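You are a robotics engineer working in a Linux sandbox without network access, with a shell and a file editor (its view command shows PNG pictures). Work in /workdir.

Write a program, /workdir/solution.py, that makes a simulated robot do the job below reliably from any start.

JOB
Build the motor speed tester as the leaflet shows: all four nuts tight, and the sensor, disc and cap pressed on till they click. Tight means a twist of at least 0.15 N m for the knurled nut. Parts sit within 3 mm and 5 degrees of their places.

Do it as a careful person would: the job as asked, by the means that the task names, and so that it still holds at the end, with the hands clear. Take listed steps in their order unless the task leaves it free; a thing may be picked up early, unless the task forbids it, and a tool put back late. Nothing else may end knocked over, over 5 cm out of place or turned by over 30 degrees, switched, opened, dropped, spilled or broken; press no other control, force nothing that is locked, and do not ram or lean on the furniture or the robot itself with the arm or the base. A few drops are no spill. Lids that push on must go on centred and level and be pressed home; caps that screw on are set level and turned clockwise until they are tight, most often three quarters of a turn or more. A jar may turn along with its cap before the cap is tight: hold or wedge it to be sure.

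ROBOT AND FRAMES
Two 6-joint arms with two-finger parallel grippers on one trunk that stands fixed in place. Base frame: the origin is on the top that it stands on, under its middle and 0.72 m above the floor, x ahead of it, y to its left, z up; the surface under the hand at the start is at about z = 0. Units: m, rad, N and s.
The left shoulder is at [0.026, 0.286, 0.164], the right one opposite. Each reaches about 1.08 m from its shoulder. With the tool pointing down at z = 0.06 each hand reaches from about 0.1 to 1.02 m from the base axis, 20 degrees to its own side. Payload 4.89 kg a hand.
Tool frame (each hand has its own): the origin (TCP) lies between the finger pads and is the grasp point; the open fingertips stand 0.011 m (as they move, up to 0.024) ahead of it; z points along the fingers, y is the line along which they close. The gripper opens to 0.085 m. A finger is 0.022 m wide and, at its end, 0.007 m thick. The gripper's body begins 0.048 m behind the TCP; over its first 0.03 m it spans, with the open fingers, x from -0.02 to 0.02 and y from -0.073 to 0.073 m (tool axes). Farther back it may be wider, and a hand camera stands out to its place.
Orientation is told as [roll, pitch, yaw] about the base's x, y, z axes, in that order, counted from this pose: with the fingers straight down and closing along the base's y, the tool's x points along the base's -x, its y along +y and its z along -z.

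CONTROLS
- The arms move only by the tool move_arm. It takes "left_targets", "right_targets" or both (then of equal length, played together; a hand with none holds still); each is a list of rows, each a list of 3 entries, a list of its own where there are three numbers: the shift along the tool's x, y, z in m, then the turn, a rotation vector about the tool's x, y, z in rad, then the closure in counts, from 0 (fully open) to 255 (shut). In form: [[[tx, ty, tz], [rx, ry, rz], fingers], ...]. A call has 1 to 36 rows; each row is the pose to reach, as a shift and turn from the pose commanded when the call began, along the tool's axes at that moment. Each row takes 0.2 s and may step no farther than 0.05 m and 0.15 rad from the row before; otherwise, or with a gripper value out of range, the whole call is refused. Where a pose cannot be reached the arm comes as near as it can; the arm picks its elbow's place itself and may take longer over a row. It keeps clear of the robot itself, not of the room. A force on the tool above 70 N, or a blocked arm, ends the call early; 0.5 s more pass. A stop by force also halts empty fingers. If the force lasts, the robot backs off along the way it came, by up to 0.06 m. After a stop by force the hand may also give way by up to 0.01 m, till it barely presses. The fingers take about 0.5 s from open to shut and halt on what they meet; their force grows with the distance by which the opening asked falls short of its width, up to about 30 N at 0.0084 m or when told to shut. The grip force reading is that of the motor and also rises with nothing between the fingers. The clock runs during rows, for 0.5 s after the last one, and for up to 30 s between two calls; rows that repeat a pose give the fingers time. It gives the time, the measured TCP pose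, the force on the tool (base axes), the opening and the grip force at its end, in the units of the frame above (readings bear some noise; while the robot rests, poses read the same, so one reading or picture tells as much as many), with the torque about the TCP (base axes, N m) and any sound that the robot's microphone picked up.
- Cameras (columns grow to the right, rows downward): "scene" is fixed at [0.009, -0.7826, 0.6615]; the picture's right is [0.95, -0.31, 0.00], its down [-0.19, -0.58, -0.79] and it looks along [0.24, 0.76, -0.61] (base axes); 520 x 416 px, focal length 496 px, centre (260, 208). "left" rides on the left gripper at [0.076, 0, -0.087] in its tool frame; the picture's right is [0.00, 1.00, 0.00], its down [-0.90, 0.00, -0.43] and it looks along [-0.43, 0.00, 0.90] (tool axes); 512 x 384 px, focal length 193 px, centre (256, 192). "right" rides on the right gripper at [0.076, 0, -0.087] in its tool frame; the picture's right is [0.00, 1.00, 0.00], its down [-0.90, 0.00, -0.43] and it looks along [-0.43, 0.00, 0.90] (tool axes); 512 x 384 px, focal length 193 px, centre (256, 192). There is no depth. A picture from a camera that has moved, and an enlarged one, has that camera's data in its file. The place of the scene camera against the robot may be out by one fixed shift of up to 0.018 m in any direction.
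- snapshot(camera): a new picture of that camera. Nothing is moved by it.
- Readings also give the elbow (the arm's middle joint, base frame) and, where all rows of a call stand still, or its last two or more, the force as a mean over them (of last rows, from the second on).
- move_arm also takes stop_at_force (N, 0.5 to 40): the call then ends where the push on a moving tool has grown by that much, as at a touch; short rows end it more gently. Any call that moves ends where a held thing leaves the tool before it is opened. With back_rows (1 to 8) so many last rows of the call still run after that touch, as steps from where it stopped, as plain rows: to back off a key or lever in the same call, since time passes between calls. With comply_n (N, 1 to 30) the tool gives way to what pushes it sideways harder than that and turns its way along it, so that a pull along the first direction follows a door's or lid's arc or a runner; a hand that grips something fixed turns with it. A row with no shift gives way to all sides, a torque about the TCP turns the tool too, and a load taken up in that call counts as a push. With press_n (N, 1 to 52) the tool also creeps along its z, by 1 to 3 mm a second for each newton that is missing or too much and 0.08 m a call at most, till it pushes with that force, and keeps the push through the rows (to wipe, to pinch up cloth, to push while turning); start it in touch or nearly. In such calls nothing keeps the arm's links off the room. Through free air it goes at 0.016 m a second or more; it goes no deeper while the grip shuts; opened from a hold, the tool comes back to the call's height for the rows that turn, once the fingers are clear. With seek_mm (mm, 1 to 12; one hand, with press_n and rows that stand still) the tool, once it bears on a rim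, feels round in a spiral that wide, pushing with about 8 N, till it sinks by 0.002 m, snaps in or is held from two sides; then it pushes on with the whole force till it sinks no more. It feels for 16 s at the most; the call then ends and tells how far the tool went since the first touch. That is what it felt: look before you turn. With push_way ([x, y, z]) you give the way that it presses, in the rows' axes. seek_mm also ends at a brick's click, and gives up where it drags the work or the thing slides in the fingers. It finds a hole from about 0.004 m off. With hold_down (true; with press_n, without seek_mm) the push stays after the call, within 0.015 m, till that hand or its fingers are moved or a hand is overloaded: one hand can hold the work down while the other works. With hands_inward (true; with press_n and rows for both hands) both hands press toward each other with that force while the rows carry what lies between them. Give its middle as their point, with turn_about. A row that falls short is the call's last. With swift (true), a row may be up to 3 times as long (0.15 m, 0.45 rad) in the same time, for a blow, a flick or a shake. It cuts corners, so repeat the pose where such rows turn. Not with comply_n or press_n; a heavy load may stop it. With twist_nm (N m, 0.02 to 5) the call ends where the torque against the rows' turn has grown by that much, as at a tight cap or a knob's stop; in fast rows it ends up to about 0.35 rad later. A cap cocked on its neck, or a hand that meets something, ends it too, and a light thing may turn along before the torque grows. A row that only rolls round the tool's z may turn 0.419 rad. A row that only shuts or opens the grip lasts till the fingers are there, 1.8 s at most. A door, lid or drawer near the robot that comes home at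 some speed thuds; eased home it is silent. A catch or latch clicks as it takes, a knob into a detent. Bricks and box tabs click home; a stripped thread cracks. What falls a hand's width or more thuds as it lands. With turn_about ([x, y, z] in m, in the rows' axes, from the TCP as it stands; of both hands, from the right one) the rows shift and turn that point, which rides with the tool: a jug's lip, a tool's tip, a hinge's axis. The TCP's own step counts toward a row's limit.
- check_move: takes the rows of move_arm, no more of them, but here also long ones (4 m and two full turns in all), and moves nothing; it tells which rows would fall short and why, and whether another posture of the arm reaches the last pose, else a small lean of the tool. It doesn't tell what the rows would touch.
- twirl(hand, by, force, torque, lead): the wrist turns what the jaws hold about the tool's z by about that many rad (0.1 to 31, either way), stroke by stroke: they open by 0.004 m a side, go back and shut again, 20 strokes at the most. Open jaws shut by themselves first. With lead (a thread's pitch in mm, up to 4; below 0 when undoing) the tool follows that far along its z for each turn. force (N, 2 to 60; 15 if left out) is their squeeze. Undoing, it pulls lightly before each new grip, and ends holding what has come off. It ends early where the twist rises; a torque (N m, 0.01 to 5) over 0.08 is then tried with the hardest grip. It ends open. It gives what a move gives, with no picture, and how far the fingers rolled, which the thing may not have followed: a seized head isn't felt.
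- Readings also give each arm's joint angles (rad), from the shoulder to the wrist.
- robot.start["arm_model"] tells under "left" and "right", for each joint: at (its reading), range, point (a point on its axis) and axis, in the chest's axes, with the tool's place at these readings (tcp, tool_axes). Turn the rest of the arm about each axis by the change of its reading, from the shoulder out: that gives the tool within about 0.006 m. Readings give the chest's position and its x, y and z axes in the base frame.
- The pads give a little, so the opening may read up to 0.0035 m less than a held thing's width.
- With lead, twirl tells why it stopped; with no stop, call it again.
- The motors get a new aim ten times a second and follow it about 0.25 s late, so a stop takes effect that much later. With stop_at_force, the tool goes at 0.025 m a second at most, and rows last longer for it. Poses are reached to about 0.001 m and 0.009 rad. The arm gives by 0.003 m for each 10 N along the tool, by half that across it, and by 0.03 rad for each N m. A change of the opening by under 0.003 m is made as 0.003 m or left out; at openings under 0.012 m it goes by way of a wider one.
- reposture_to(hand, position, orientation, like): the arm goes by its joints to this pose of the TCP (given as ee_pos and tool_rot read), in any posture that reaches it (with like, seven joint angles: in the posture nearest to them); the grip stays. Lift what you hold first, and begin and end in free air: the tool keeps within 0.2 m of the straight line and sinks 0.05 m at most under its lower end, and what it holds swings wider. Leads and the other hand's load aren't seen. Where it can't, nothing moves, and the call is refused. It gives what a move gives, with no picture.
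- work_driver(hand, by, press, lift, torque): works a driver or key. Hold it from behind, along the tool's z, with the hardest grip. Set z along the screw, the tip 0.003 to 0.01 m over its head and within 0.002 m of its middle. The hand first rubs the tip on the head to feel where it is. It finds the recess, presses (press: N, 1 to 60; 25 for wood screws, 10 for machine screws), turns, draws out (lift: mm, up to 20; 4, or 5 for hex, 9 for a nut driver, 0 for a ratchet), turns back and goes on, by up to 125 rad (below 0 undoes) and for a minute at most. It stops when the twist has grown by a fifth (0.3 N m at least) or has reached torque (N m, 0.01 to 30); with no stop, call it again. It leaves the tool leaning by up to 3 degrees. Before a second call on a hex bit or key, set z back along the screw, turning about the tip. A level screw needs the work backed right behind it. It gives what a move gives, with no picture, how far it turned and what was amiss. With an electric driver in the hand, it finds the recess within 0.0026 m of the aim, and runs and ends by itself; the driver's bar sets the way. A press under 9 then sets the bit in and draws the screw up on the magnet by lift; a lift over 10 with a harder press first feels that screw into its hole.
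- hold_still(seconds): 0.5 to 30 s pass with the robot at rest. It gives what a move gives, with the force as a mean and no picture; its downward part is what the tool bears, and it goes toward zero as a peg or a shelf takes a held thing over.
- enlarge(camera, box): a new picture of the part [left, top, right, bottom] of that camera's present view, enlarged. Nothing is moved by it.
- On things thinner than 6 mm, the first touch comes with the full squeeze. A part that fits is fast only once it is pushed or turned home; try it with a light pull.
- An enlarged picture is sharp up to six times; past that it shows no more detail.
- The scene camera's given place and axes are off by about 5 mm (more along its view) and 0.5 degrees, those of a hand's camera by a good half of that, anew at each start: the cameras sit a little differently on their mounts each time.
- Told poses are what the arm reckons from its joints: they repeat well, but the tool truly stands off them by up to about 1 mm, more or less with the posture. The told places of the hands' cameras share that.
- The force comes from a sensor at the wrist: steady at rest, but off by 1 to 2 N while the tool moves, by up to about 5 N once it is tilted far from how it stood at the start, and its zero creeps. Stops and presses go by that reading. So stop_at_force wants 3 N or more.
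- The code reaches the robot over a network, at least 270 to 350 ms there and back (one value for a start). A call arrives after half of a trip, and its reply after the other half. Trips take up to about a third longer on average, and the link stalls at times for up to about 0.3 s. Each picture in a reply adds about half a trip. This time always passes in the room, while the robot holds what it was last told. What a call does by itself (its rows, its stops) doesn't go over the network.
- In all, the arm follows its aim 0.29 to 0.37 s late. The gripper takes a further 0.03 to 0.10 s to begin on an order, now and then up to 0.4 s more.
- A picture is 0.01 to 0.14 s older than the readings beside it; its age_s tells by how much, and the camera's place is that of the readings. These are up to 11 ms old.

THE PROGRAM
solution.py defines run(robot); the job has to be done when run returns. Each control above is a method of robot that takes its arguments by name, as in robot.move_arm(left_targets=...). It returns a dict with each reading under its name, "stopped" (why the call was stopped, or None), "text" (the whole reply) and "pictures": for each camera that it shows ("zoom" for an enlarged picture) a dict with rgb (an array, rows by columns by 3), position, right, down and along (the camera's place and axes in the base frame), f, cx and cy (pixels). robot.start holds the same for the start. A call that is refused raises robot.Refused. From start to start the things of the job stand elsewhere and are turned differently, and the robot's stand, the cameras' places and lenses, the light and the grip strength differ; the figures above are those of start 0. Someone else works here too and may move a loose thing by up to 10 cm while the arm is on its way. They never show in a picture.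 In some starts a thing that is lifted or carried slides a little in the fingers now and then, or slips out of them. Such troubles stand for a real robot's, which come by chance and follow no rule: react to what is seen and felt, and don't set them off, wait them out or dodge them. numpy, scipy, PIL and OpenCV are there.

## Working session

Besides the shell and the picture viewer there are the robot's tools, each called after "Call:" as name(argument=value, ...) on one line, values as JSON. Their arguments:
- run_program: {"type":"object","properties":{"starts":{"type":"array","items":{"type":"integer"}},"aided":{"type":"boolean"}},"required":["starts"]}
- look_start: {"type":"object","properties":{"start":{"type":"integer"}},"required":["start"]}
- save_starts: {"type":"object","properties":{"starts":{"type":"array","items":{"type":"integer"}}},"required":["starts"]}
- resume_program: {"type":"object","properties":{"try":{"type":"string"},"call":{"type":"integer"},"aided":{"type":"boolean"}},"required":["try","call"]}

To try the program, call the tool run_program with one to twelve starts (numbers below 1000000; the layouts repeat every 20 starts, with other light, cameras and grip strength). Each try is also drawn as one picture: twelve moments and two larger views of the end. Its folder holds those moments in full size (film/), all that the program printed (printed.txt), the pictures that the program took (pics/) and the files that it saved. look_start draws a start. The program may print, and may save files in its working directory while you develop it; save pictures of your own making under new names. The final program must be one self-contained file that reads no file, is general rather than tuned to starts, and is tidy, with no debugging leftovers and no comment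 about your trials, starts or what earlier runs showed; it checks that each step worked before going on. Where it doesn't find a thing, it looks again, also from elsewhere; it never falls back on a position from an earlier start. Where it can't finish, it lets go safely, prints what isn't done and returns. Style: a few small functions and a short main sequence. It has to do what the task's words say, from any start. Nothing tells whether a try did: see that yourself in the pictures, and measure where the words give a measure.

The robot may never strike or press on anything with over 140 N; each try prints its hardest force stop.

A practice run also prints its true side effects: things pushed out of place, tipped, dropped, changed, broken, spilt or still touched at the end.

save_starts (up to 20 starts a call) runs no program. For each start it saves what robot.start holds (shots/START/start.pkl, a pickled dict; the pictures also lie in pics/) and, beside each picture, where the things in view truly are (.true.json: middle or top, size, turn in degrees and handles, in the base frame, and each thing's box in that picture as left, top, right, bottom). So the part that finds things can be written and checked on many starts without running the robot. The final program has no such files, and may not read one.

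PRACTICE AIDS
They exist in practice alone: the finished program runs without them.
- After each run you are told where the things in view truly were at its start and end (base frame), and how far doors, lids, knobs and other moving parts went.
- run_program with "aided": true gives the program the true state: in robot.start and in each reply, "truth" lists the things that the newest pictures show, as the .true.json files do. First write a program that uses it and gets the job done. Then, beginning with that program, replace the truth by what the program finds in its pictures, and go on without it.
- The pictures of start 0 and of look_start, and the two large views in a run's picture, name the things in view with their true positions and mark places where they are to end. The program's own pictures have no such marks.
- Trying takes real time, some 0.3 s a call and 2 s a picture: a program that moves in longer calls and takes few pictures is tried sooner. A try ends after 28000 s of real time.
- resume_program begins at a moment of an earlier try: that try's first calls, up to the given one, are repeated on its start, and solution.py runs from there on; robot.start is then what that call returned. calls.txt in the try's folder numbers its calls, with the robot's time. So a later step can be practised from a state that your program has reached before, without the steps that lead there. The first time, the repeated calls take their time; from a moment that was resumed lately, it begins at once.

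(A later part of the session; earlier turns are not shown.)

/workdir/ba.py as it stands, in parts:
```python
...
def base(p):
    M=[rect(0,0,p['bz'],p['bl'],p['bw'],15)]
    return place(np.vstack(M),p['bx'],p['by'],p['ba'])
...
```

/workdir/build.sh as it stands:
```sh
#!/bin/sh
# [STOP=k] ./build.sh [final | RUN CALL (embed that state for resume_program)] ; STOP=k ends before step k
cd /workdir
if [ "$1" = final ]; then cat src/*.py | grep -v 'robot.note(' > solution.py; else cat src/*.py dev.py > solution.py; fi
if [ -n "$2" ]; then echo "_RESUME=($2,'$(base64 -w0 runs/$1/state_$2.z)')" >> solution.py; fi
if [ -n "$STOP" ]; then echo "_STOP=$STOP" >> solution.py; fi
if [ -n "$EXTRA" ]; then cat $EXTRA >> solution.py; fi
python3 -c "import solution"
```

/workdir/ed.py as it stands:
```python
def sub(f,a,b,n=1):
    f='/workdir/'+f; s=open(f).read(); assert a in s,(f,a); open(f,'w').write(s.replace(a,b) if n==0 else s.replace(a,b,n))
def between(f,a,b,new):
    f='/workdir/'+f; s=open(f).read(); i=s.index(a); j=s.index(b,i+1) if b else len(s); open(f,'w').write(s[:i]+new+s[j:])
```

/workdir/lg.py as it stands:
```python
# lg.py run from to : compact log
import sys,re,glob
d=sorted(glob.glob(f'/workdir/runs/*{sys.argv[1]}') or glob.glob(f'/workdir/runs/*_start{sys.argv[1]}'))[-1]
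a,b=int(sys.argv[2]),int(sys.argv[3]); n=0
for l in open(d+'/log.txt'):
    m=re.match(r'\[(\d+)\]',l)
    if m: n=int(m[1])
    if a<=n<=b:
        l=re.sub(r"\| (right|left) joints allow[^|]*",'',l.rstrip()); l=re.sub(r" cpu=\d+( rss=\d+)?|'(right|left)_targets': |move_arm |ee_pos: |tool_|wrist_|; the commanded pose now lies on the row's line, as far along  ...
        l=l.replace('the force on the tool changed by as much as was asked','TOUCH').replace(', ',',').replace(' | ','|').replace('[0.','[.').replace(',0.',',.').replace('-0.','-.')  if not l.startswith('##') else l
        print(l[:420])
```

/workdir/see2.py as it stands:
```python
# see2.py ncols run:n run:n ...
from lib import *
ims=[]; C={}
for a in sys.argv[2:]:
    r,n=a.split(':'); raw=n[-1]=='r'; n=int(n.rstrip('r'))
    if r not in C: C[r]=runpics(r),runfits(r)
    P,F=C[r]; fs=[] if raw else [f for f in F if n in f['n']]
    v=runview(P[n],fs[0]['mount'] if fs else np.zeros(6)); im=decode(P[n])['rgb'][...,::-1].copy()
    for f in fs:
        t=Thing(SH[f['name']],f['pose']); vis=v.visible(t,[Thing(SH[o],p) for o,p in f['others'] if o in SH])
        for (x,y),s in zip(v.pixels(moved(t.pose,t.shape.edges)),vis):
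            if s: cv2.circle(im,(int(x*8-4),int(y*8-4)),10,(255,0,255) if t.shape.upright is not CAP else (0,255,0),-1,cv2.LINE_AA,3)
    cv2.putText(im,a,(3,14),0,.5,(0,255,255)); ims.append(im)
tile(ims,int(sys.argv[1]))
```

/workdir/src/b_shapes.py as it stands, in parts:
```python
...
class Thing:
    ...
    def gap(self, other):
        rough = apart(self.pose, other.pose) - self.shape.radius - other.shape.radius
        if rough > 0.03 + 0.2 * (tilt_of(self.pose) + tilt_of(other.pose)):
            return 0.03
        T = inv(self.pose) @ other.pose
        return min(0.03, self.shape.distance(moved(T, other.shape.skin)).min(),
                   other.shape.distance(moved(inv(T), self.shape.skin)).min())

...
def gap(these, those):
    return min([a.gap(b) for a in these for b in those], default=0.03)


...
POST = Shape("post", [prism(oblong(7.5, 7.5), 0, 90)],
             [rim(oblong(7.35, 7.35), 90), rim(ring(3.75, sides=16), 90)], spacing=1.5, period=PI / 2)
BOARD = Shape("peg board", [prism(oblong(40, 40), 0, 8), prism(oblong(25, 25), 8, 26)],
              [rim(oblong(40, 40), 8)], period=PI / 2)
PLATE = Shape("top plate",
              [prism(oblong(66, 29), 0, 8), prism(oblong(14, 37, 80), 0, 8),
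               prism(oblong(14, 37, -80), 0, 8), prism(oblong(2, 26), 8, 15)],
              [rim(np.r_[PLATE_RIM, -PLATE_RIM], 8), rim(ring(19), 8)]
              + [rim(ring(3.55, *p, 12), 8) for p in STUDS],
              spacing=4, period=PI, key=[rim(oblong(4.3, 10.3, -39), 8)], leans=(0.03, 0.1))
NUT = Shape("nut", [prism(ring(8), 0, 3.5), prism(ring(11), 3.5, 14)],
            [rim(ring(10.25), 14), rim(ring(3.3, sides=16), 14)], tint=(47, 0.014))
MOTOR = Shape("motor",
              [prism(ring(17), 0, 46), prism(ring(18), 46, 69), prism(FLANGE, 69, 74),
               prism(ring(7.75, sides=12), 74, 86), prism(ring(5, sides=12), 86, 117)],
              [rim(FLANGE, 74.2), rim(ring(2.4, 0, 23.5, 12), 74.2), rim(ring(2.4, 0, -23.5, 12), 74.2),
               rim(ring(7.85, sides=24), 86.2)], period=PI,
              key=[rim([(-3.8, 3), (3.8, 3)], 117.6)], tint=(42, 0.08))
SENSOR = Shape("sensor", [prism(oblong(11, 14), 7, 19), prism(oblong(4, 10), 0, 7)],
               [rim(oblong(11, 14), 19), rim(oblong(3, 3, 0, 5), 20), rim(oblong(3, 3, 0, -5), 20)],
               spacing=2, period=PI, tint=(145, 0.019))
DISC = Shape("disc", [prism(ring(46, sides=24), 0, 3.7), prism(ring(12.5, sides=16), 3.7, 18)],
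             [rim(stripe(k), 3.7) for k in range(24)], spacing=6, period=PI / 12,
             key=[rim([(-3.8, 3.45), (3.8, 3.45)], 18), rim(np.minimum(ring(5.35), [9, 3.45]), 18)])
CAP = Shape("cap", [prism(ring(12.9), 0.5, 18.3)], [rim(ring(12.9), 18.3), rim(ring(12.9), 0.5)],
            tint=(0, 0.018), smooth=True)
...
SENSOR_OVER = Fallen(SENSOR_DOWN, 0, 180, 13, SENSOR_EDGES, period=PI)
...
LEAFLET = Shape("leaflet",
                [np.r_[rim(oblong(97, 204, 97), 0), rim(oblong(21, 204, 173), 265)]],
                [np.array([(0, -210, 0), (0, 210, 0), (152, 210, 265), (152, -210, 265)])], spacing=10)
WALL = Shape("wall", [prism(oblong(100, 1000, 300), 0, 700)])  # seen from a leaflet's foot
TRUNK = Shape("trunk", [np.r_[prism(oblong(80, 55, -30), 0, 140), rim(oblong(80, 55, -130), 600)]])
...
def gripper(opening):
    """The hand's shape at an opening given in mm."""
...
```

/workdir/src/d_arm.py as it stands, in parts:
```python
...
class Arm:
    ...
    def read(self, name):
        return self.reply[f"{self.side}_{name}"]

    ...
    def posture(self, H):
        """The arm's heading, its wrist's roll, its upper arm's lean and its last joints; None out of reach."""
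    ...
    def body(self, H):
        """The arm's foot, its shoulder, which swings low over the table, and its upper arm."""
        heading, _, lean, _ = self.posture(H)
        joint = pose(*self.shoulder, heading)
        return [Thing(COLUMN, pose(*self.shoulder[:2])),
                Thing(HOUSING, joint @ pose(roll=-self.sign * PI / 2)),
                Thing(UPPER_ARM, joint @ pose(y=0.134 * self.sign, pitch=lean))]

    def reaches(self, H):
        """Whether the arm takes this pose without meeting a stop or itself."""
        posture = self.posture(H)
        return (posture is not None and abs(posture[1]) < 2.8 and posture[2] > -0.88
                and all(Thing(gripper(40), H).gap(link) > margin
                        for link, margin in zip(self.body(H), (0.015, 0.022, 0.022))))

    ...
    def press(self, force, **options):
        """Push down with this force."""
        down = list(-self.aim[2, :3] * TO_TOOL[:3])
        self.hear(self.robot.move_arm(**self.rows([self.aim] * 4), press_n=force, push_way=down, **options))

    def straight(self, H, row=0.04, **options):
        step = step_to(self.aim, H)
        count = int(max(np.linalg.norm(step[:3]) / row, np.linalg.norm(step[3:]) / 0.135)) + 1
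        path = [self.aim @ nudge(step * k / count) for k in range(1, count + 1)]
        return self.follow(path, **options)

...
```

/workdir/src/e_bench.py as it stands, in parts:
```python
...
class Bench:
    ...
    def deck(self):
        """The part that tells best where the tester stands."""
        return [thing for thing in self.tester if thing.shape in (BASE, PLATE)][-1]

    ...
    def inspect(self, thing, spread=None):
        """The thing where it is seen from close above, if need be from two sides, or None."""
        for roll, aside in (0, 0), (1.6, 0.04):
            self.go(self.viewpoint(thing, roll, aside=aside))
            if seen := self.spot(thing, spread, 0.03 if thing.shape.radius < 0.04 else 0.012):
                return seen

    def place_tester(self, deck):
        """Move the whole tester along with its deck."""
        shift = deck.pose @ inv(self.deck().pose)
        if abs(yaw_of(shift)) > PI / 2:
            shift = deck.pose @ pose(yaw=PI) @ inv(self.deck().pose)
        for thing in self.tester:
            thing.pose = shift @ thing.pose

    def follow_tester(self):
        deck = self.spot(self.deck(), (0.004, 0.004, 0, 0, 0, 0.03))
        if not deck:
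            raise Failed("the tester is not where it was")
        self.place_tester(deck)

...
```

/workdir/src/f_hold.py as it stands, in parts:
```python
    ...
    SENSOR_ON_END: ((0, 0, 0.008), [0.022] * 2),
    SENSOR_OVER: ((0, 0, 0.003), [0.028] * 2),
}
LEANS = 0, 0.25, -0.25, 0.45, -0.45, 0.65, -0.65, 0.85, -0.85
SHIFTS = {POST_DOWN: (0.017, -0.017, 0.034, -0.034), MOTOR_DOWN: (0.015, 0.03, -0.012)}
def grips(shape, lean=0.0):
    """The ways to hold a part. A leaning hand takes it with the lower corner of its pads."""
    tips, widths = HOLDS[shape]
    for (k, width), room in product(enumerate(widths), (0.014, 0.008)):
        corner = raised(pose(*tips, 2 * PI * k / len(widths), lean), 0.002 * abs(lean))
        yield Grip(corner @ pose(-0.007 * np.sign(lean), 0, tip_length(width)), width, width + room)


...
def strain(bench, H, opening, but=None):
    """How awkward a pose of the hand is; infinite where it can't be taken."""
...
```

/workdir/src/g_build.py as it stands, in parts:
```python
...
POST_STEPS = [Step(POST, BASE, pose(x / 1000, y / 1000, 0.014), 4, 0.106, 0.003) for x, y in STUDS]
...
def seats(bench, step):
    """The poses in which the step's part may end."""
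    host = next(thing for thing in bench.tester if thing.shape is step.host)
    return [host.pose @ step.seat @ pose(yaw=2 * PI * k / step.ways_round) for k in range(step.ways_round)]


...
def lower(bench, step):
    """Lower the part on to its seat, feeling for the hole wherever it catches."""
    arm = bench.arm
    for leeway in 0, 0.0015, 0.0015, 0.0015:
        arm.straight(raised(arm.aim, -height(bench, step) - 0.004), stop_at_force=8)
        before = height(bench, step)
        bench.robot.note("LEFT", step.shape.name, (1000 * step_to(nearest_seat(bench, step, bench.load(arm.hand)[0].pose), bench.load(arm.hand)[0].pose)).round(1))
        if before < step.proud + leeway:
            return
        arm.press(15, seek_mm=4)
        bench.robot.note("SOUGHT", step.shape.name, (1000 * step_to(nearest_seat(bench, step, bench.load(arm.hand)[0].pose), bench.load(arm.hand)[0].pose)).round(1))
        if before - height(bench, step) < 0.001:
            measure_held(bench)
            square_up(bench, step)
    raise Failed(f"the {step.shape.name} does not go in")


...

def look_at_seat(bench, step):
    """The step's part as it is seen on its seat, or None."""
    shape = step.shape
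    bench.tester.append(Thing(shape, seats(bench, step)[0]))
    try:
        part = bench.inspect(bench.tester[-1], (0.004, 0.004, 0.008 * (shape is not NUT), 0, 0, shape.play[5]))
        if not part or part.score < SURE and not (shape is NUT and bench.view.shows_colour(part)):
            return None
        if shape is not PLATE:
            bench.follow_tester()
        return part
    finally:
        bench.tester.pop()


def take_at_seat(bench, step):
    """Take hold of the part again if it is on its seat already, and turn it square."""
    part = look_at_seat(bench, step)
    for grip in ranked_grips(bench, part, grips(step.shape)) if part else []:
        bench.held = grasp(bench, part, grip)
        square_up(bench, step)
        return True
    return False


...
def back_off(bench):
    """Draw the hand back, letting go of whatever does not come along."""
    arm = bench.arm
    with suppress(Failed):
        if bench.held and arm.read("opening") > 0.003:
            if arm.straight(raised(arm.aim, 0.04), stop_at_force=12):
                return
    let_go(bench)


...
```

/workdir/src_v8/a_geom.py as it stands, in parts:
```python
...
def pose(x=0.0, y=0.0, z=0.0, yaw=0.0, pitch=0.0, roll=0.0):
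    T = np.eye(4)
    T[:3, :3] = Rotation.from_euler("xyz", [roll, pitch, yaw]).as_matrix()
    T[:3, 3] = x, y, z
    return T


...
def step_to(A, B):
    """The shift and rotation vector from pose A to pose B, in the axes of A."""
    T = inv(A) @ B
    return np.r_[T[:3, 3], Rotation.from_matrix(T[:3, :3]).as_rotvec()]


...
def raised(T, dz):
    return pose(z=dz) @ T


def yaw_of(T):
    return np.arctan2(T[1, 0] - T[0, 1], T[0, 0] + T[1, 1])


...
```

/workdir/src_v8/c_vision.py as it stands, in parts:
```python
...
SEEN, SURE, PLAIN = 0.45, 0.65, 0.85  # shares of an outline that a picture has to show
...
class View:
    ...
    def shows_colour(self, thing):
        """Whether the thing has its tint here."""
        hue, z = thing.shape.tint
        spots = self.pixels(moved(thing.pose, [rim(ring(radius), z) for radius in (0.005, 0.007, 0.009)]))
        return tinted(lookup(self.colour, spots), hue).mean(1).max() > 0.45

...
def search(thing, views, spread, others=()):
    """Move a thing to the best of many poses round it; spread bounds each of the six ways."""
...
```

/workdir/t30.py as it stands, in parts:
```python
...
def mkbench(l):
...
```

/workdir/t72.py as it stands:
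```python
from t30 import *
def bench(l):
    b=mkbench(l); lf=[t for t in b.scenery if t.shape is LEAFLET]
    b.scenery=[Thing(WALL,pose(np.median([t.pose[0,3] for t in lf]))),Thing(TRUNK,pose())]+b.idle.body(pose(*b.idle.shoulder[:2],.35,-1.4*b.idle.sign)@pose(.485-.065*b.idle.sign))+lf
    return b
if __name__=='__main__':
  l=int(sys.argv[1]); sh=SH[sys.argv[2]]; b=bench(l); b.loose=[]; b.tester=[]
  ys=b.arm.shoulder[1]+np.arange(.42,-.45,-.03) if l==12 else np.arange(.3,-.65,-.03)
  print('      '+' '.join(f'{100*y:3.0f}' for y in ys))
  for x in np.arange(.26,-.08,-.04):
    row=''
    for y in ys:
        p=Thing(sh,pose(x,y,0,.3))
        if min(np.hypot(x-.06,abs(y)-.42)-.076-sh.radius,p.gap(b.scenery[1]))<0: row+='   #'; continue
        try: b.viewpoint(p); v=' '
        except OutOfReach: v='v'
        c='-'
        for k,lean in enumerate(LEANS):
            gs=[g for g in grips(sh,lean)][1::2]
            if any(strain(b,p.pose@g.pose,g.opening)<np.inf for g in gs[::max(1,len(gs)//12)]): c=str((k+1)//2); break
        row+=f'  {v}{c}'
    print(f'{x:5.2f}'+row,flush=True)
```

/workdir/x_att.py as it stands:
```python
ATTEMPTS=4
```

```bash
cd /workdir && grep -n "STEP" runs/031_start211/log.txt; python3 lg.py 031_start211 125 175 | cut -c1-260 | grep -v "^    time.*grip_force: [0-9.]* $" 
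```

```text
76:## STEP 1 post after call 39 t 102.8
119:## STEP 2 post after call 59 t 143.6
162:## STEP 3 post after call 79 t 184.6
205:## STEP 4 post after call 99 t 224.2
248:## STEP 5 top plate after call 119 t 265.0
327:## STEP 5 top plate after call 157 t 352.2
385:## STEP 5 top plate after call 186 t 420.2
[125] {2 rows last [.0002,-.0001,.01] [-.0,-.0,-.0] 39} <pick/grasp/straight>
[126] {2 rows last [.0002,-.0001,.0351] [.0,.0,.0] 39,stop_at_force: 6} <pick/grasp/straight>
[127] {2 rows last [.0,.0,-.0] [.0,-.0,.0] 255} <pick/grasp/set_fingers>
[128] {2 rows last [-.0021,-.0001,-.0249] [.0,-.0,.0] 255,stop_at_force: 15} <fetch/pick/straight>
[129] {3 rows last [-.0,-.0,-.0601] [.0,.0,-.0] 255} <fetch/pick/straight>
[130] {15 rows last [-.0183,.2218,-.0571] [.06,.071,1.454] 255} <line_up/go/travel>
[131] enlarge {camera: right,box: [74,67,237,286]} <follow_tester/spot/look>
## M follow_tester [131] <base [189.1, -116.2, 0.0] yaw178.2 tilt0.0 s0.91> d [0.2, 0.5, 0.0] [0.0, 0.0, 0.2]
[132] enlarge {camera: right,box: [148,36,363,348]} <line_up/measure_held/look>
## M measure_held [132] <top plate [191.1, -30.6, 149.9] yaw-1.6 tilt0.5 s0.87> d [-1.0, 0.3, 0.5] [-0.0, 0.4, -0.2]
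[133] {4 rows last [-.0008,-.0858,.0004] [-.0,-.006,-.005] 255} <fit/line_up/straight>
[134] {2 rows last [.0001,.0,.025] [-.0,.0,.0] 255} <fit/line_up/straight>
[135] {2 rows last [.0002,-.0,.0251] [.0,-.0,.0] 255,stop_at_force: 8} <fit/lower/straight>
    time: 296.2|[.19,-.1162,.127]|rot: [.0,-.007,-.028]|force: [-.2,-.4,-2.1]|torque: [.06,-.03,.01]|opening: 0.0579|grip_force: 34.2|stopped in row 2: TOUCH
## LEFT top plate [0.2, 0.4, 2.7, 0.0, -0.1, 0.4]
[136] {4 rows last [-.0,.0,-.0] [.0,.0,.0] 255,press_n: 15,push_way: [np.float64(0.006999942833473393),np.float64(1.3552527156068805e-20),np.float64(0.9999755001000417)],seek_mm: 4} <fit/lower/press>
    time: 304.8|[.1888,-.1201,.1236]|rot: [.004,-.026,-.079]|force: [.3,.0,-1.9]|mean force: [.6,.53,6.02]|torque: [.0,.01,.0]|opening: 0.0579|grip_force: 34.5|the right tool went since the first touch: [-.0014,-.0039,-.0007]|stopped in row 4: it sank and bear
## SOUGHT top plate [-0.4, -3.5, -0.7, 3.6, -19.2, -50.5]
[137] {2 rows last [.0001,-.0,.0033] [-.0,-.0,.0] 255,stop_at_force: 8} <fit/lower/straight>
    time: 306.2|[.189,-.1199,.1237]|rot: [.005,-.026,-.077]|force: [.2,.1,-1.8]|torque: [-.01,.05,.01]|opening: 0.0579|grip_force: 34.4|stopped in row 2: TOUCH
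## LEFT top plate [-0.2, -3.2, -0.6, 4.6, -19.2, -48.5]
[138] {2 rows last [-.0,.0,-.0] [-.0,-.0,.0] 57} <fit/let_go/set_fingers>
[139] {3 rows last [-.0,-.0,-.0616] [-.0,-.0,.0] 57,stop_at_force: 20} <fit/let_go/straight>
[140] {10 rows last [-.0389,.0466,-.0477] [-.006,.026,-.862] 57} <inspect/go/travel>
[141] enlarge {camera: right,box: [160,0,365,213]} <inspect/spot/look>
## M inspect [141] <top plate [188.7, -119.5, 103.6] yaw175.7 tilt0.0 s0.96> d [0.3, 3.2, -0.4] [0.0, 0.0, -2.5]
## CONFIRM top plate [-0.3, -3.2, -0.4] -2.5
## FAILED the top plate does not sit true
## ERR top plate the top plate does not sit true
[142] {2 rows last [.0,-.0,-.0] [.0,-.0,-.0] 34} <back_off/let_go/set_fingers>
[143] {3 rows last [-.0,.0,-.0601] [.0,.0,-.0] 34,stop_at_force: 20} <back_off/let_go/straight>
[144] {8 rows last [-.2364,.0982,.0131] [-.072,.172,.781] 34} <look_round/go/travel>
[145] snapshot {camera: right} <take_stock/look_round/look>
[146] {6 rows last [-.197,-.0002,-.0359] [-.0,-.0,.001] 34} <look_round/go/travel>
[147] snapshot {camera: right} <take_stock/look_round/look>
[148] {8 rows last [-.0,-.2898,-.0001] [.0,-.0,-.001] 34} <look_round/go/travel>
[149] snapshot {camera: right} <take_stock/look_round/look>
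[150] {6 rows last [.1967,-.0,.0359] [-.0,.0,.0] 34} <look_round/go/travel>
[151] snapshot {camera: right} <take_stock/look_round/look>
[152] {11 rows last [-.1966,-.29,-.0359] [.0,.0,.0] 34} <look_round/go/travel>
[153] snapshot {camera: right} <take_stock/look_round/look>
[154] {7 rows last [.197,.0,.0354] [.001,-.001,.0] 34} <look_round/go/travel>
[155] snapshot {camera: right} <take_stock/look_round/look>
[156] {10 rows last [.0917,.3424,.049] [.071,-.17,-.783] 34} <inspect/go/travel>
[157] enlarge {camera: right,box: [180,31,342,197]} <inspect/spot/look>
## M inspect [157] <base [190.6, -113.1, 0.0] yaw175.7 tilt0.0 s0.59> d [-1.4, -3.1, 0.0] [0.0, 0.0, -2.5]
## STOCK peg b(432,87)0.86 top p(502,77)0.27 nut(174,207)0.92 nut(310,179)0.91 nut(292,-13)0.90 nut(368,-465)0.33 motor(476,-269)0.58 senso(366,-287)0.68 disc(266,-269)0.67 cap(564,-367)0.84
## STEP 5 top plate after call 157 t 352.2
[158] {2 rows last [-.0049,.0011,.0151] [.001,-.0,.0] 34} <inspect/go/travel>
[159] enlarge {camera: right,box: [159,3,365,211]} <inspect/spot/look>
## M inspect [159] <top plate [188.7, -119.3, 103.6] yaw175.7 tilt0.0 s0.95> d [1.4, 6.3, -0.4] [0.0, 0.0, -0.0]
[160] {9 rows last [.0615,-.0031,-.0098] [-.0,-.0,.861] 39} <grasp/go/travel>
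[161] {3 rows last [.0001,-.0,.075] [.0,.0,-.0] 39} <take_at_seat/grasp/straight>
[162] enlarge {camera: right,box: [184,59,326,293]} <grasp/spot/look>
## M grasp [162] <top plate [189.1, -119.7, 103.6] yaw175.6 tilt0.0 s0.92> d [-0.4, 0.4, 0.0] [0.0, 0.0, -0.0]
[163] {2 rows last [-.0004,-.0004,.01] [.0,.0,.0] 39} <take_at_seat/grasp/straight>
[164] {2 rows last [.0,.0,.035] [.0,.0,-.0] 39,stop_at_force: 6} <take_at_seat/grasp/straight>
[165] {2 rows last [-.0,.0,-.0] [.0,-.0,-.0] 255} <take_at_seat/grasp/set_fingers>
[166] {2 rows last [.0,-.0,.0036] [.0,-.0,.0] 255,stop_at_force: 8} <fit/lower/straight>
    time: 374.0|[.1892,-.1198,.1238]|rot: [.002,-.004,-.078]|force: [-.1,-.6,.3]|torque: [.08,-.12,.0]|opening: 0.0579|grip_force: 34.7|stopped in row 2: TOUCH
## LEFT top plate [0.7, 6.7, -0.4, -2.0, 4.0, -2.6]
[167] {2 rows last [-.0,.0,-.0] [-.0,-.0,.0] 57} <fit/let_go/set_fingers>
[168] {3 rows last [.0,.0,-.0603] [.0,-.0,.0] 57,stop_at_force: 20} <fit/let_go/straight>
[169] {10 rows last [-.0376,.0494,-.0495] [-.0,.005,-.864] 57} <inspect/go/travel>
[170] enlarge {camera: right,box: [159,2,365,211]} <inspect/spot/look>
## M inspect [170] <top plate [188.7, -119.7, 103.6] yaw175.6 tilt0.0 s0.94> d [1.4, 6.7, -0.4] [0.0, 0.0, -0.1]
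## CONFIRM top plate [1.4, 6.7, -0.4] -0.1
## FAILED the top plate does not sit true
## ERR top plate the top plate does not sit true
[171] {2 rows last [-.0,.0,-.0] [.0,.0,-.0] 34} <back_off/let_go/set_fingers>
[172] {3 rows last [.0,-.0,-.06] [.0,.0,.0] 34,stop_at_force: 20} <back_off/let_go/straight>
[173] {8 rows last [-.1962,.1312,.0133] [-.07,.17,.782] 34} <look_round/go/travel>
[174] snapshot {camera: right} <take_stock/look_round/look>
[175] {6 rows last [-.1973,-.0005,-.0358] [-.0,.0,.002] 34} <look_round/go/travel>
```

```bash
cd /workdir && python3 lg.py 031_start208 169 179 | cut -c1-260; python3 lg.py 031_start208 208 218 | cut -c1-260; python3 lg.py 031_start209 128 142 | cut -c1-260
```

```text
[169] enlarge {camera: right,box: [251,94,336,158]} <recognise/picture/look>
## RECOG 169 nut [388.0, -124.0] <nut [377.1, -118.9, 13.3] yaw0.0 tilt0.0 s0.99> [(NUT_OVER, 1.0), (UP, 0.99), (UP, 0.83)]
[170] {26 rows last [.165,.1137,.1115] [1.565,.122,-1.766] 147} <grasp/go/travel>
    time: 400.1|[.273,-.1193,.1194]|rot: [.0,.85,3.141]|force: [-1.8,.6,-1.0]|torque: [-.04,-.23,-.06]|opening: 0.0356|grip_force: 0.1 
[171] {3 rows last [.0,-.0001,.0751] [-.0,.0,.0] 147} <pick/grasp/straight>
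    time: 401.7|[.3296,-.1191,.0696]|rot: [.0,.848,3.141]|force: [-2.3,.2,-1.4]|torque: [-.03,-.31,-.01]|opening: 0.0356|grip_force: 0.1 
[172] enlarge {camera: right,box: [216,169,301,233]} <grasp/spot/look>
## M grasp [172] <nut [377.4, -119.0, 13.3] yaw0.0 tilt0.0 s0.95> d [0.3, -0.1, 0.0] [0.0, 0.0, 0.0]
[173] {2 rows last [.0002,.0001,.0103] [.0,.0,.0] 147} <pick/grasp/straight>
    time: 403.8|[.3372,-.119,.0633]|rot: [.0,.848,-3.141]|force: [-2.1,.1,-2.0]|torque: [.0,-.36,.0]|opening: 0.0356|grip_force: 0.1 
[174] {2 rows last [.0,.0,.0351] [.0,.0,-.0] 147,stop_at_force: 6} <pick/grasp/straight>
    time: 406.4|[.3645,-.1188,.0396]|rot: [.0,.848,-3.141]|force: [-2.5,.2,-1.0]|torque: [-.01,-.3,-.02]|opening: 0.0356|grip_force: 0.2 
[175] {2 rows last [-.0,.0,-.0] [.0,.0,-.0] 255} <pick/grasp/set_fingers>
    time: 407.9|[.3645,-.1188,.0395]|rot: [.0,.848,-3.141]|force: [-2.5,.4,-1.0]|mean force: [-2.57,.29,-.95]|torque: [-.02,-.3,-.02]|opening: 0.0221|grip_force: 35.7 
[176] {3 rows last [-.0,-.0,-.05] [-.0,.0,-.0] 255,stop_at_force: 15} <move_aside/pick/straight>
    time: 410.1|[.34,-.1191,.0615]|rot: [.0,.85,-3.141]|force: [-2.1,.6,-1.3]|torque: [-.04,-.28,-.07]|opening: 0.0|grip_force: 29.1|stopped in row 2: the held thing left the tool; the commanded pose is now the measured one
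## FAILED the part slipped out of the fingers
## ERR nut the part slipped out of the fingers
[177] {2 rows last [-.0,-.0,-.0] [.0,-.0,-.0] 231} <back_off/let_go/set_fingers>
    time: 411.7|[.3399,-.1191,.0615]|rot: [.0,.848,3.142]|force: [-2.1,.5,-1.5]|mean force: [-2.01,.56,-1.4]|torque: [-.05,-.32,-.06]|opening: 0.0079|grip_force: 0.0 
[178] {4 rows last [-.0,.0,-.1109] [-.0,.0,-.0] 231,stop_at_force: 20} <back_off/let_go/straight>
    time: 417.3|[.2566,-.1188,.1354]|rot: [.0,.85,-3.141]|force: [-1.6,-.2,-1.9]|torque: [.03,-.3,.02]|opening: 0.0079|grip_force: 0.1 
[179] {31 rows last [.1226,-.2866,-.0816] [1.545,.001,-2.735] 231} <look_round/go/travel>
    time: 425.0|[.2763,.1678,.2809]|rot: [.0,.178,.002]|force: [-.3,-.4,-.1]|torque: [.06,-.04,-.01]|opening: 0.0079|grip_force: 0.1 
[208] enlarge {camera: right,box: [251,95,336,159]} <recognise/picture/look>
## RECOG 208 nut [388.0, -124.0] <nut [366.1, -117.5, 14.4] yaw0.0 tilt0.0 s0.97> [(NUT_OVER, 1.0), (UP, 0.97), (NUT_OVER, 0.86)]
[209] {9 rows last [.0211,.067,.0115] [.174,.248,-.196] 147} <grasp/go/travel>
    time: 516.0|[.2627,-.1179,.1202]|rot: [.0,.847,3.141]|force: [-2.1,.5,-.6]|torque: [-.04,-.21,-.06]|opening: 0.036|grip_force: 0.0 
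[210] {3 rows last [.0,-.0001,.075] [-.0,.0,.0] 147} <pick/grasp/straight>
    time: 517.6|[.3189,-.1176,.0706]|rot: [.0,.847,3.141]|force: [-2.7,.0,-.7]|torque: [.01,-.29,.0]|opening: 0.036|grip_force: 0.1 
[211] enlarge {camera: right,box: [216,169,301,233]} <grasp/spot/look>
## M grasp [211] <nut [366.1, -117.8, 14.4] yaw0.0 tilt0.0 s1.00> d [0.0, -0.3, 0.0] [0.0, 0.0, 0.0]
[212] {2 rows last [.0001,.0003,.01] [.0,.0,-.0] 147} <pick/grasp/straight>
    time: 519.6|[.3269,-.1175,.0644]|rot: [.0,.847,3.141]|force: [-2.3,-.3,-1.3]|torque: [.03,-.3,.04]|opening: 0.036|grip_force: 0.1 
[213] {2 rows last [-.0001,.0001,.035] [-.0,.0,-.0] 147,stop_at_force: 6} <pick/grasp/straight>
    time: 522.2|[.353,-.1181,.0409]|rot: [.0,.847,3.141]|force: [-2.5,.6,-1.1]|torque: [-.05,-.3,-.05]|opening: 0.036|grip_force: 0.1 
[214] {2 rows last [.0,.0,.0] [-.0,.0,.0] 255} <pick/grasp/set_fingers>
    time: 523.8|[.353,-.1181,.0409]|rot: [.0,.847,3.141]|force: [-2.5,.6,-.9]|mean force: [-2.46,.65,-1.01]|torque: [-.04,-.31,-.04]|opening: 0.0221|grip_force: 35.8 
[215] {2 rows last [.0188,.0,-.0165] [-.0,-.0,-.0] 255,stop_at_force: 15} <move_aside/pick/straight>
    time: 526.0|[.3527,-.1181,.0656]|rot: [.0,.847,3.141]|force: [-2.0,-.1,-1.5]|torque: [.02,-.25,.01]|opening: 0.0221|grip_force: 35.1 
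[216] {3 rows last [.0,-.0,-.06] [.0,.0,-.0] 255} <move_aside/pick/straight>
    time: 527.6|[.3082,-.1183,.1061]|rot: [.0,.847,3.14]|force: [-2.4,-.1,-1.9]|torque: [.02,-.34,.01]|opening: 0.0221|grip_force: 36.1 
[217] {17 rows last [-.0451,-.0093,.0005] [-.786,.001,.691] 255} <put_down/go/travel>
    time: 532.6|[.2787,-.1085,.0714]|rot: [.0,.853,2.098]|force: [-2.4,.2,.3]|torque: [.1,-.15,.24]|opening: 0.0221|grip_force: 35.6 
[218] {3 rows last [-.0376,.0,.033] [-.0,-.0,.0] 255,stop_at_force: 4} <put_down/put_down/straight>
    time: 535.8|[.2786,-.1089,.027]|rot: [.0,.853,2.098]|force: [-2.9,.5,1.5]|torque: [.07,-.22,.3]|opening: 0.0221|grip_force: 35.5|stopped in row 3: TOUCH
[128] {2 rows last [-.0001,-.0001,.0351] [.0,-.0,.0] 39,stop_at_force: 6} <pick/grasp/straight>
    time: 274.9|[.4179,.2481,.0202]|rot: [.002,.002,-.138]|force: [-.2,.3,.0]|torque: [-.05,-.03,.02]|opening: 0.0725|grip_force: 0.0 
[129] {2 rows last [-.0,.0,.0] [.0,.0,.0] 255} <pick/grasp/set_fingers>
    time: 276.5|[.4179,.248,.0204]|rot: [.002,.002,-.138]|force: [.2,-.4,.7]|mean force: [-.04,-.27,.88]|torque: [-.06,.19,.04]|opening: 0.058|grip_force: 43.2 
[130] {2 rows last [.0,.0,-.025] [.0,.0,.0] 255,stop_at_force: 15} <fetch/pick/straight>
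    time: 278.2|[.4177,.2478,.0437]|rot: [.004,.002,-.138]|force: [.1,.2,.0]|torque: [-.04,.01,.0]|opening: 0.0048|grip_force: 0.0|stopped in row 1: the held thing left the tool; the commanded pose is now the measured one
## FAILED the part slipped out of the fingers
## ERR top plate the part slipped out of the fingers
[131] {3 rows last [.0001,.0002,-.04] [.0,.0,.0] 255,stop_at_force: 12} <get_ready/back_off/straight>
    time: 281.0|[.4176,.2478,.0839]|rot: [.004,.002,-.138]|force: [-.1,.3,-.3]|torque: [-.05,-.02,.0]|opening: 0.0|grip_force: 34.4 
[132] {9 rows last [.0813,-.0791,-.1972] [.017,.178,-.137] 255} <look_round/go/travel>
    time: 283.8|[.3262,.1795,.2804]|rot: [.002,.178,.004]|force: [.1,.7,.2]|torque: [-.09,.0,.04]|opening: 0.0|grip_force: 34.4 
[133] snapshot {camera: right} <take_stock/look_round/look>
[134] {7 rows last [-.197,.0001,-.0358] [.001,.001,.001] 255} <look_round/go/travel>
    time: 287.7|[.5273,.1803,.2806]|rot: [.002,.18,.004]|force: [-.1,.2,-.3]|torque: [-.05,-.03,.02]|opening: 0.0|grip_force: 35.2 
[135] snapshot {camera: right} <take_stock/look_round/look>
[136] {9 rows last [.0008,-.2904,.0001] [-.001,-.001,.002] 255} <look_round/go/travel>
    time: 292.1|[.5253,-.1105,.2818]|rot: [-.002,.181,-.003]|force: [-.3,-.2,.5]|torque: [.01,-.06,.0]|opening: 0.0|grip_force: 34.4 
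[137] snapshot {camera: right} <take_stock/look_round/look>
[138] {6 rows last [.1959,-.0003,.0362] [-.001,.0,-.002] 255} <look_round/go/travel>
    time: 295.9|[.3265,-.1097,.2816]|rot: [-.002,.178,.002]|force: [.6,-.3,.2]|torque: [.04,.07,.01]|opening: 0.0|grip_force: 34.2 
[139] snapshot {camera: right} <take_stock/look_round/look>
[140] {10 rows last [-.1969,-.2901,-.0353] [-.001,-.001,-.0] 255} <look_round/go/travel>
    time: 300.6|[.5261,-.4001,.2808]|rot: [-.002,.18,.002]|force: [.3,.3,.2]|torque: [-.06,.02,.03]|opening: 0.0|grip_force: 34.6 
[141] snapshot {camera: right} <take_stock/look_round/look>
[142] {6 rows last [.1966,-.0001,.0358] [-.0,-.0,-.0] 255} <look_round/go/travel>
    time: 304.6|[.3261,-.4001,.28]|rot: [-.002,.178,.002]|force: [1.0,.0,-.1]|torque: [.01,.13,.02]|opening: 0.0|grip_force: 34.2 
```

```bash
cd /workdir && python3 see2.py 3 031_start208:165r 031_start208:169r 031_start208:172 031_start208:211 031_start203:169r 031_start214:197r
```

```text
(no output)
```

View /workdir/pics/g.png

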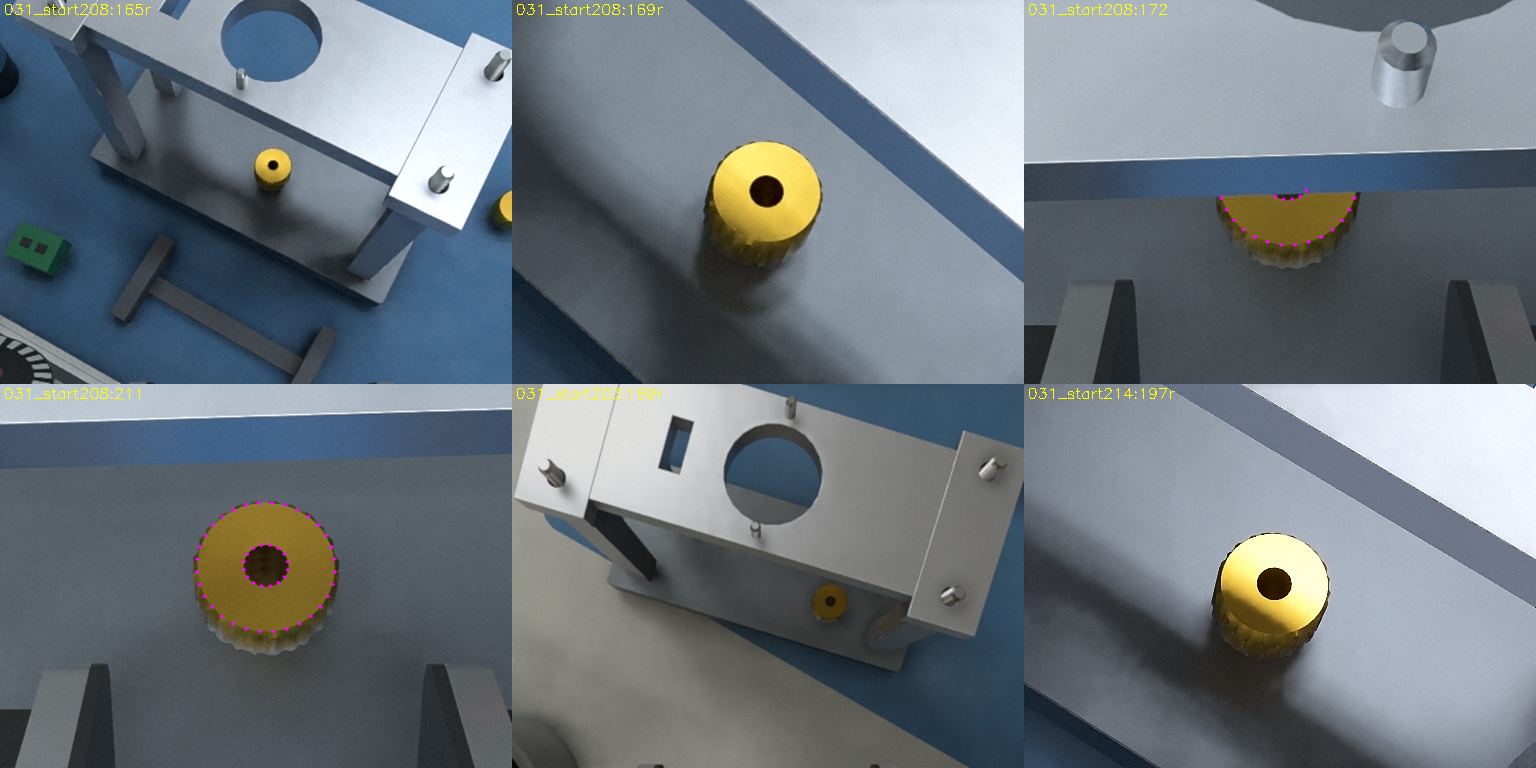

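```bash
cd /workdir && cat > t79.py <<'EOF'
from t72 import *
def built(l):
    b=bench(l); base=b.deck()
    b.scenery+= [Thing(LEAFLET,pose(.53,b.middle))] if len([t for t in b.scenery if t.shape is LEAFLET and abs(t.pose[1,3]-b.middle)<.2])==0 else []
    b.loose=[t for t in b.loose if t.shape in (BOARD,MOTOR,SENSOR,DISC,CAP)]
    b.tester+=[Thing(POST,base.pose@s.seat) for s in POST_STEPS]+[Thing(PLATE,base.pose@pose(z=.104))]
    return b
def bench(l,_b=bench):
    b=mkbench(l); lf=[t for t in b.scenery if t.shape is LEAFLET]
    b.scenery=[Thing(WALL,pose(np.median([t.pose[0,3] for t in lf] or [.53]))),Thing(TRUNK,pose())]+b.idle.body(pose(*b.idle.shoulder[:2],.35,-1.4*b.idle.sign)@pose(.485-.065*b.idle.sign))+lf
    return b
if __name__=='__main__':
  for l in map(int,sys.argv[1:]):
    b=built(l); row=''
    for y in -.031,-.015,0,.015,.031:
      for x in -.055,-.04,-.02,0,.02,.04,.055:
        p=Thing(NUT,b.tester[0].pose@pose(x,y,.014)); c='-'
        for k,lean in enumerate((.45,.65,.85,1.05,1.25)):
            def ok(g):
                H=p.pose@g.pose
                return gap([Thing(gripper(30),H)],b.tester)>.001 and b.arm.posture(H) and b.arm.posture(H)[3][:,2].min()>.07 and strain(b,H,g.opening)<np.inf
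            if any(ok(g) for s in (1,-1) for g in list(grips(NUT,s*lean))[1::2]): c=str(k); break
        row+=c
      row+=' '
    print(l,row,flush=True)
EOF
(timeout 570 python3 t79.py 0 2 3 4 7 8 > o1.txt &  timeout 570 python3 t79.py 9 11 13 14 15 16 > o2.txt; wait); cat o1.txt o2.txt
```

```text
0 -110113 -32123- -32223- --3234- -44344- 
2 3110113 -32123- -32223- -4323-- 3432--- 
3 -41011- --3133- -32223- -32123- 3110113 
4 4110113 -32123- -32223- -43234- --4344- 
7 -110113 --212-- ---2--- ---1--- 4110114 
8 -110113 --212-- ---223- ---1--- 411011- 
9 4-10124 ---2--- ----2-- ---1--- 411011- 
11 444344- -43234- -32223- -32123- 3110114 
13 4110113 --3133- --2223- --21--- -11011- 
14 -11011- ---1--- ------- ------- ------4 
15 4--0--4 ---2--- ---223- --212-- 4110113 
16 -110113 --212-- --2223- ---2--- --4---4 
```

```bash
cd /workdir && cat > e2.py <<'EOF'
from ed import *
sub('src/f_hold.py','LEANS = 0, 0.25, -0.25, 0.45, -0.45, 0.65, -0.65, 0.85, -0.85','LEANS = 0, 0.25, -0.25, 0.45, -0.45, 0.65, -0.65, 0.85, -0.85, 1.05, -1.05, 1.25, -1.25')
sub('src/f_hold.py','SENSOR_OVER: ((0, 0, 0.003), [0.028] * 2),','SENSOR_OVER: ((0, 0, 0.003), [0.028, 0.022] * 2),')
sub('src/d_arm.py','''        """Whether the arm takes this pose without meeting a stop or itself."""
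        posture = self.posture(H)
        return (posture is not None and abs(posture[1]) < 2.8 and posture[2] > -0.88
''','''        """Whether the arm takes this pose without meeting a stop, the table or itself."""
        posture = self.posture(H)
        return (posture is not None and abs(posture[1]) < 2.8 and posture[2] > -0.88
                and posture[3][:, 2].min() > 0.08
''')
sub('src/g_build.py','''        arm.press(15, seek_mm=4)''','''        arm.press(15, seek_mm=4 if before > step.depth - 0.004 else 2)''')
between('src/g_build.py','def look_at_seat','def take_at_seat','''def look_at_seat(bench, step):
    """The step's part as it is seen on its seat, or None. The tester may have been shifted meanwhile."""
    shape, seat = step.shape, seats(bench, step)[0]
    reach = max(0.004, 0.1 * shape.radius)
    bench.tester.append(Thing(shape, seat))
    try:
        part = bench.inspect(bench.tester[-1], (reach, reach, 0.008 * (shape is not NUT), 0, 0, shape.play[5]))
        if not part or part.score < SURE and not (shape is NUT and bench.view.shows_colour(part)):
            return None
        x, y, *_, turn = step_to(seat, part.pose)
        if shape is not PLATE:
            bench.follow_tester()
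        elif np.hypot(x, y) + 0.08 * abs(turn) > 0.0015:  # more than its play on the studs
            bench.place_tester(Thing(PLATE, seat @ pose(x, y, 0, turn)))
        return part
    finally:
        bench.tester.pop()


''')
sub('src/g_build.py','''        if bench.held and arm.read("opening") > 0.003:
            if arm.straight(raised(arm.aim, 0.04), stop_at_force=12):
                return
''','''        if bench.held and arm.straight(raised(arm.aim, 0.04), stop_at_force=12) and arm.read("opening") > 0.003:
            return
''')
EOF
python3 e2.py; grep -h "CONFIRM top" runs/02[78]_*/log.txt runs/03*/log.txt | awk '{$1="";$2="";$3="";$4=""; print}' | tr '\n' ';'; echo; cat > t80.py <<'EOF'
from t79 import *
b=built(14); b.loose=[t for t in b.loose if t.shape is not SENSOR]+[Thing(NUT,pose(.243,.487))]
p=Thing(SENSOR_OVER,pose(.25,.437,0,np.radians(22.8)))
t0=time.time()
print([(lean,round(np.degrees(yaw_of(p.pose@g.pose)))) for lean in LEANS for g in grips(p.shape,lean) if strain(b,p.pose@g.pose,g.opening)<np.inf],time.time()-t0)
EOF
python3 t80.py
```

```text
    [-0.7, -0.6, -0.2] -0.3;    [0.4, -0.5, -1.0] -0.1;    [0.3, -0.6, -0.6] 0.1;    [0.4, 0.3, -0.5] 0.0;    [-0.2, 0.3, -0.4] 0.0;    [-0.4, 0.2, 0.6] -0.1;    [-0.2, -0.0, -0.2] -0.0;    [-0.8, 0.3, -0.5] 0.1;    [-0.4, -0.1, -0.4] -0.3;    [0.4, -0.3, 0.6] -0.0;    [-0.0, -0.2, -0.0] -0.0;    [-0.1, -0.2, -0.1] -0.1;    [0.4, 0.4, -0.5] -0.2;    [-0.6, -0.4, -0.8] -0.3;    [-0.6, 1.0, 1.7] -0.0;    [0.4, 0.4, -0.7] 0.1;    [-0.8, 0.7, -0.4] -0.0;    [-0.2, -0.2, -0.3] -0.0;    [-0.1, -0.4, -0.3] -0.0;    [0.4, -0.2, -0.5] -0.0;    [-0.4, 0.0, -0.4] 0.2;    [0.1, 0.8, -0.4] 0.3;    [-0.7, -0.3, -0.5] -0.0;    [0.3, -0.0, -0.3] -0.2;    [0.4, 0.1, -0.6] 0.2;    [0.6, -0.2, -0.5] 0.2;    [-0.6, 0.3, -0.4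] 0.0;    [-0.4, 0.0, -0.4] 0.1;    [-0.4, -0.7, -0.4] -0.0;    [-0.2, 0.3, -0.5] 0.2;    [-0.2, 0.8, -0.4] 0.1;    [0.1, 0.0, -0.6] -0.3;    [0.9, -0.0, -0.7] 0.2;    [-0.2, 0.3, -0.6] 0.0;    [-0.3, -3.2, -0.4] -2.5;    [1.4, 6.7, -0.4] -0.1;    [1.3, 5.0, -0.5] 0.1;    [0.1, 0.5, -0.8] -0.7;    [-0.2, -0.2, -0.4] -0.6;    [-0.5, 0.4, -0.4] -0.0;
[] 0.7240757942199707
```

```bash
cd /workdir && cat > t81.py <<'EOF'
import glob,re
for f in sorted(glob.glob('runs/0[23]*_start*/log.txt')):
    L=open(f).read().split('\n'); step=''
    for i,l in enumerate(L):
        if l.startswith('## STEP'): step=l.split()[3]
        if 'left the tool' in l:
            print(f[5:17],step,re.search(r'<(.*?)>',L[i-1])[1],re.search(r'ee_pos: (\[.*?\])',l)[1],re.search(r'stopped in row \d+',l)[0] if 'stopped in row' in l else '',re.search(r"'(\d+) rows",L[i-1])[1] if 'rows' in L[i-1] else '')
print(len(glob.glob('runs/0[23]*_start*/log.txt')))
EOF
python3 t81.py
```

```text
022_start66/ top inspect/go/travel [0.3476, 0.6307, 0.2577] stopped in row 6 8
022_start79/ nut fetch/pick/straight [0.2734, 0.7483, 0.0514] stopped in row 1 2
022_start81/ post fetch/pick/straight [0.4191, 0.6799, 0.1252] stopped in row 2 2
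022_start81/ nut fetch/pick/straight [0.3889, 0.5649, 0.0525] stopped in row 2 2
022_start92/ motor line_up/go/travel [0.4411, 0.3616, 0.262] stopped in row 6 16
023_start79/  fit/pick/straight [0.4059, 0.4124, 0.054] stopped in row 2 2
024_start100  fit/go/travel [0.3349, -0.2345, 0.1713] stopped in row 15 23
024_start100  fit/go/travel [0.2903, -0.1775, 0.173] stopped in row 12 15
024_start100  fit/go/travel [0.3929, -0.2968, 0.178] stopped in row 6 12
024_start114  put_down/go/travel [0.2861, 0.6533, 0.1477] stopped in row 27 29
026_start128 post go/_trav/travel [0.5419, -0.3427, 0.2801] stopped in row 9 10
026_start128 nut fetch/pick/straight [0.1722, 0.0389, 0.1082] stopped in row 3 3
026_start131 post go/_trav/travel [0.5489, 0.1703, 0.2807] stopped in row 7 7
027_start141 nut go/_trav/travel [0.4068, 0.2929, 0.2812] stopped in row 5 9
027_start149 nut go/_trav/travel [0.2632, -0.174, 0.2806] stopped in row 4 15
027_start149 nut go/_trav/travel [0.3107, -0.0645, 0.1823] stopped in row 10 11
027_start152  go/_trav/travel [0.0816, 0.2823, 0.2581] stopped in row 4 16
027_start153 post go/_trav/travel [0.367, -0.1044, 0.2385] stopped in row 13 19
027_start154 post go/_trav/travel [0.3734, 0.4066, 0.2373] stopped in row 13 13
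027_start154 nut go/_trav/travel [0.2685, 0.5812, 0.1751] stopped in row 12 19
027_start154 nut go/_trav/travel [0.1864, 0.7616, 0.1779] stopped in row 4 10
028_start170 post line_up/go/travel [0.3253, 0.4067, 0.2385] stopped in row 15 15
028_start170 nut fetch/pick/straight [0.2191, 0.7094, 0.113] stopped in row 3 3
028_start170 nut fetch/pick/straight [0.2707, 0.6146, 0.1126] stopped in row 3 3
030_start182 post fetch/pick/straight [0.3915, 0.1451, 0.1812] stopped in row 3 3
030_start191 nut line_up/go/travel [0.2334, -0.0378, 0.1781] stopped in row 6 12
030_start191 nut line_up/go/travel [0.2675, 0.1095, 0.1776] stopped in row 5 12
030_start195 top fetch/pick/straight [0.4754, -0.1157, 0.0572] stopped in row 2 2
030_start195 nut put_down/go/travel [0.2187, -0.0343, 0.1732] stopped in row 7 11
031_start208 top move_aside/pick/straight [0.34, -0.1191, 0.0615] stopped in row 2 3
031_start209 top fetch/pick/straight [0.4177, 0.2478, 0.0437] stopped in row 1 2
031_start213 post fetch/pick/straight [0.4259, 0.0915, 0.1817] stopped in row 3 3
84
```

```bash
cd /workdir && EXTRA=x_att.py ./build.sh
```

```text
(no output)
```

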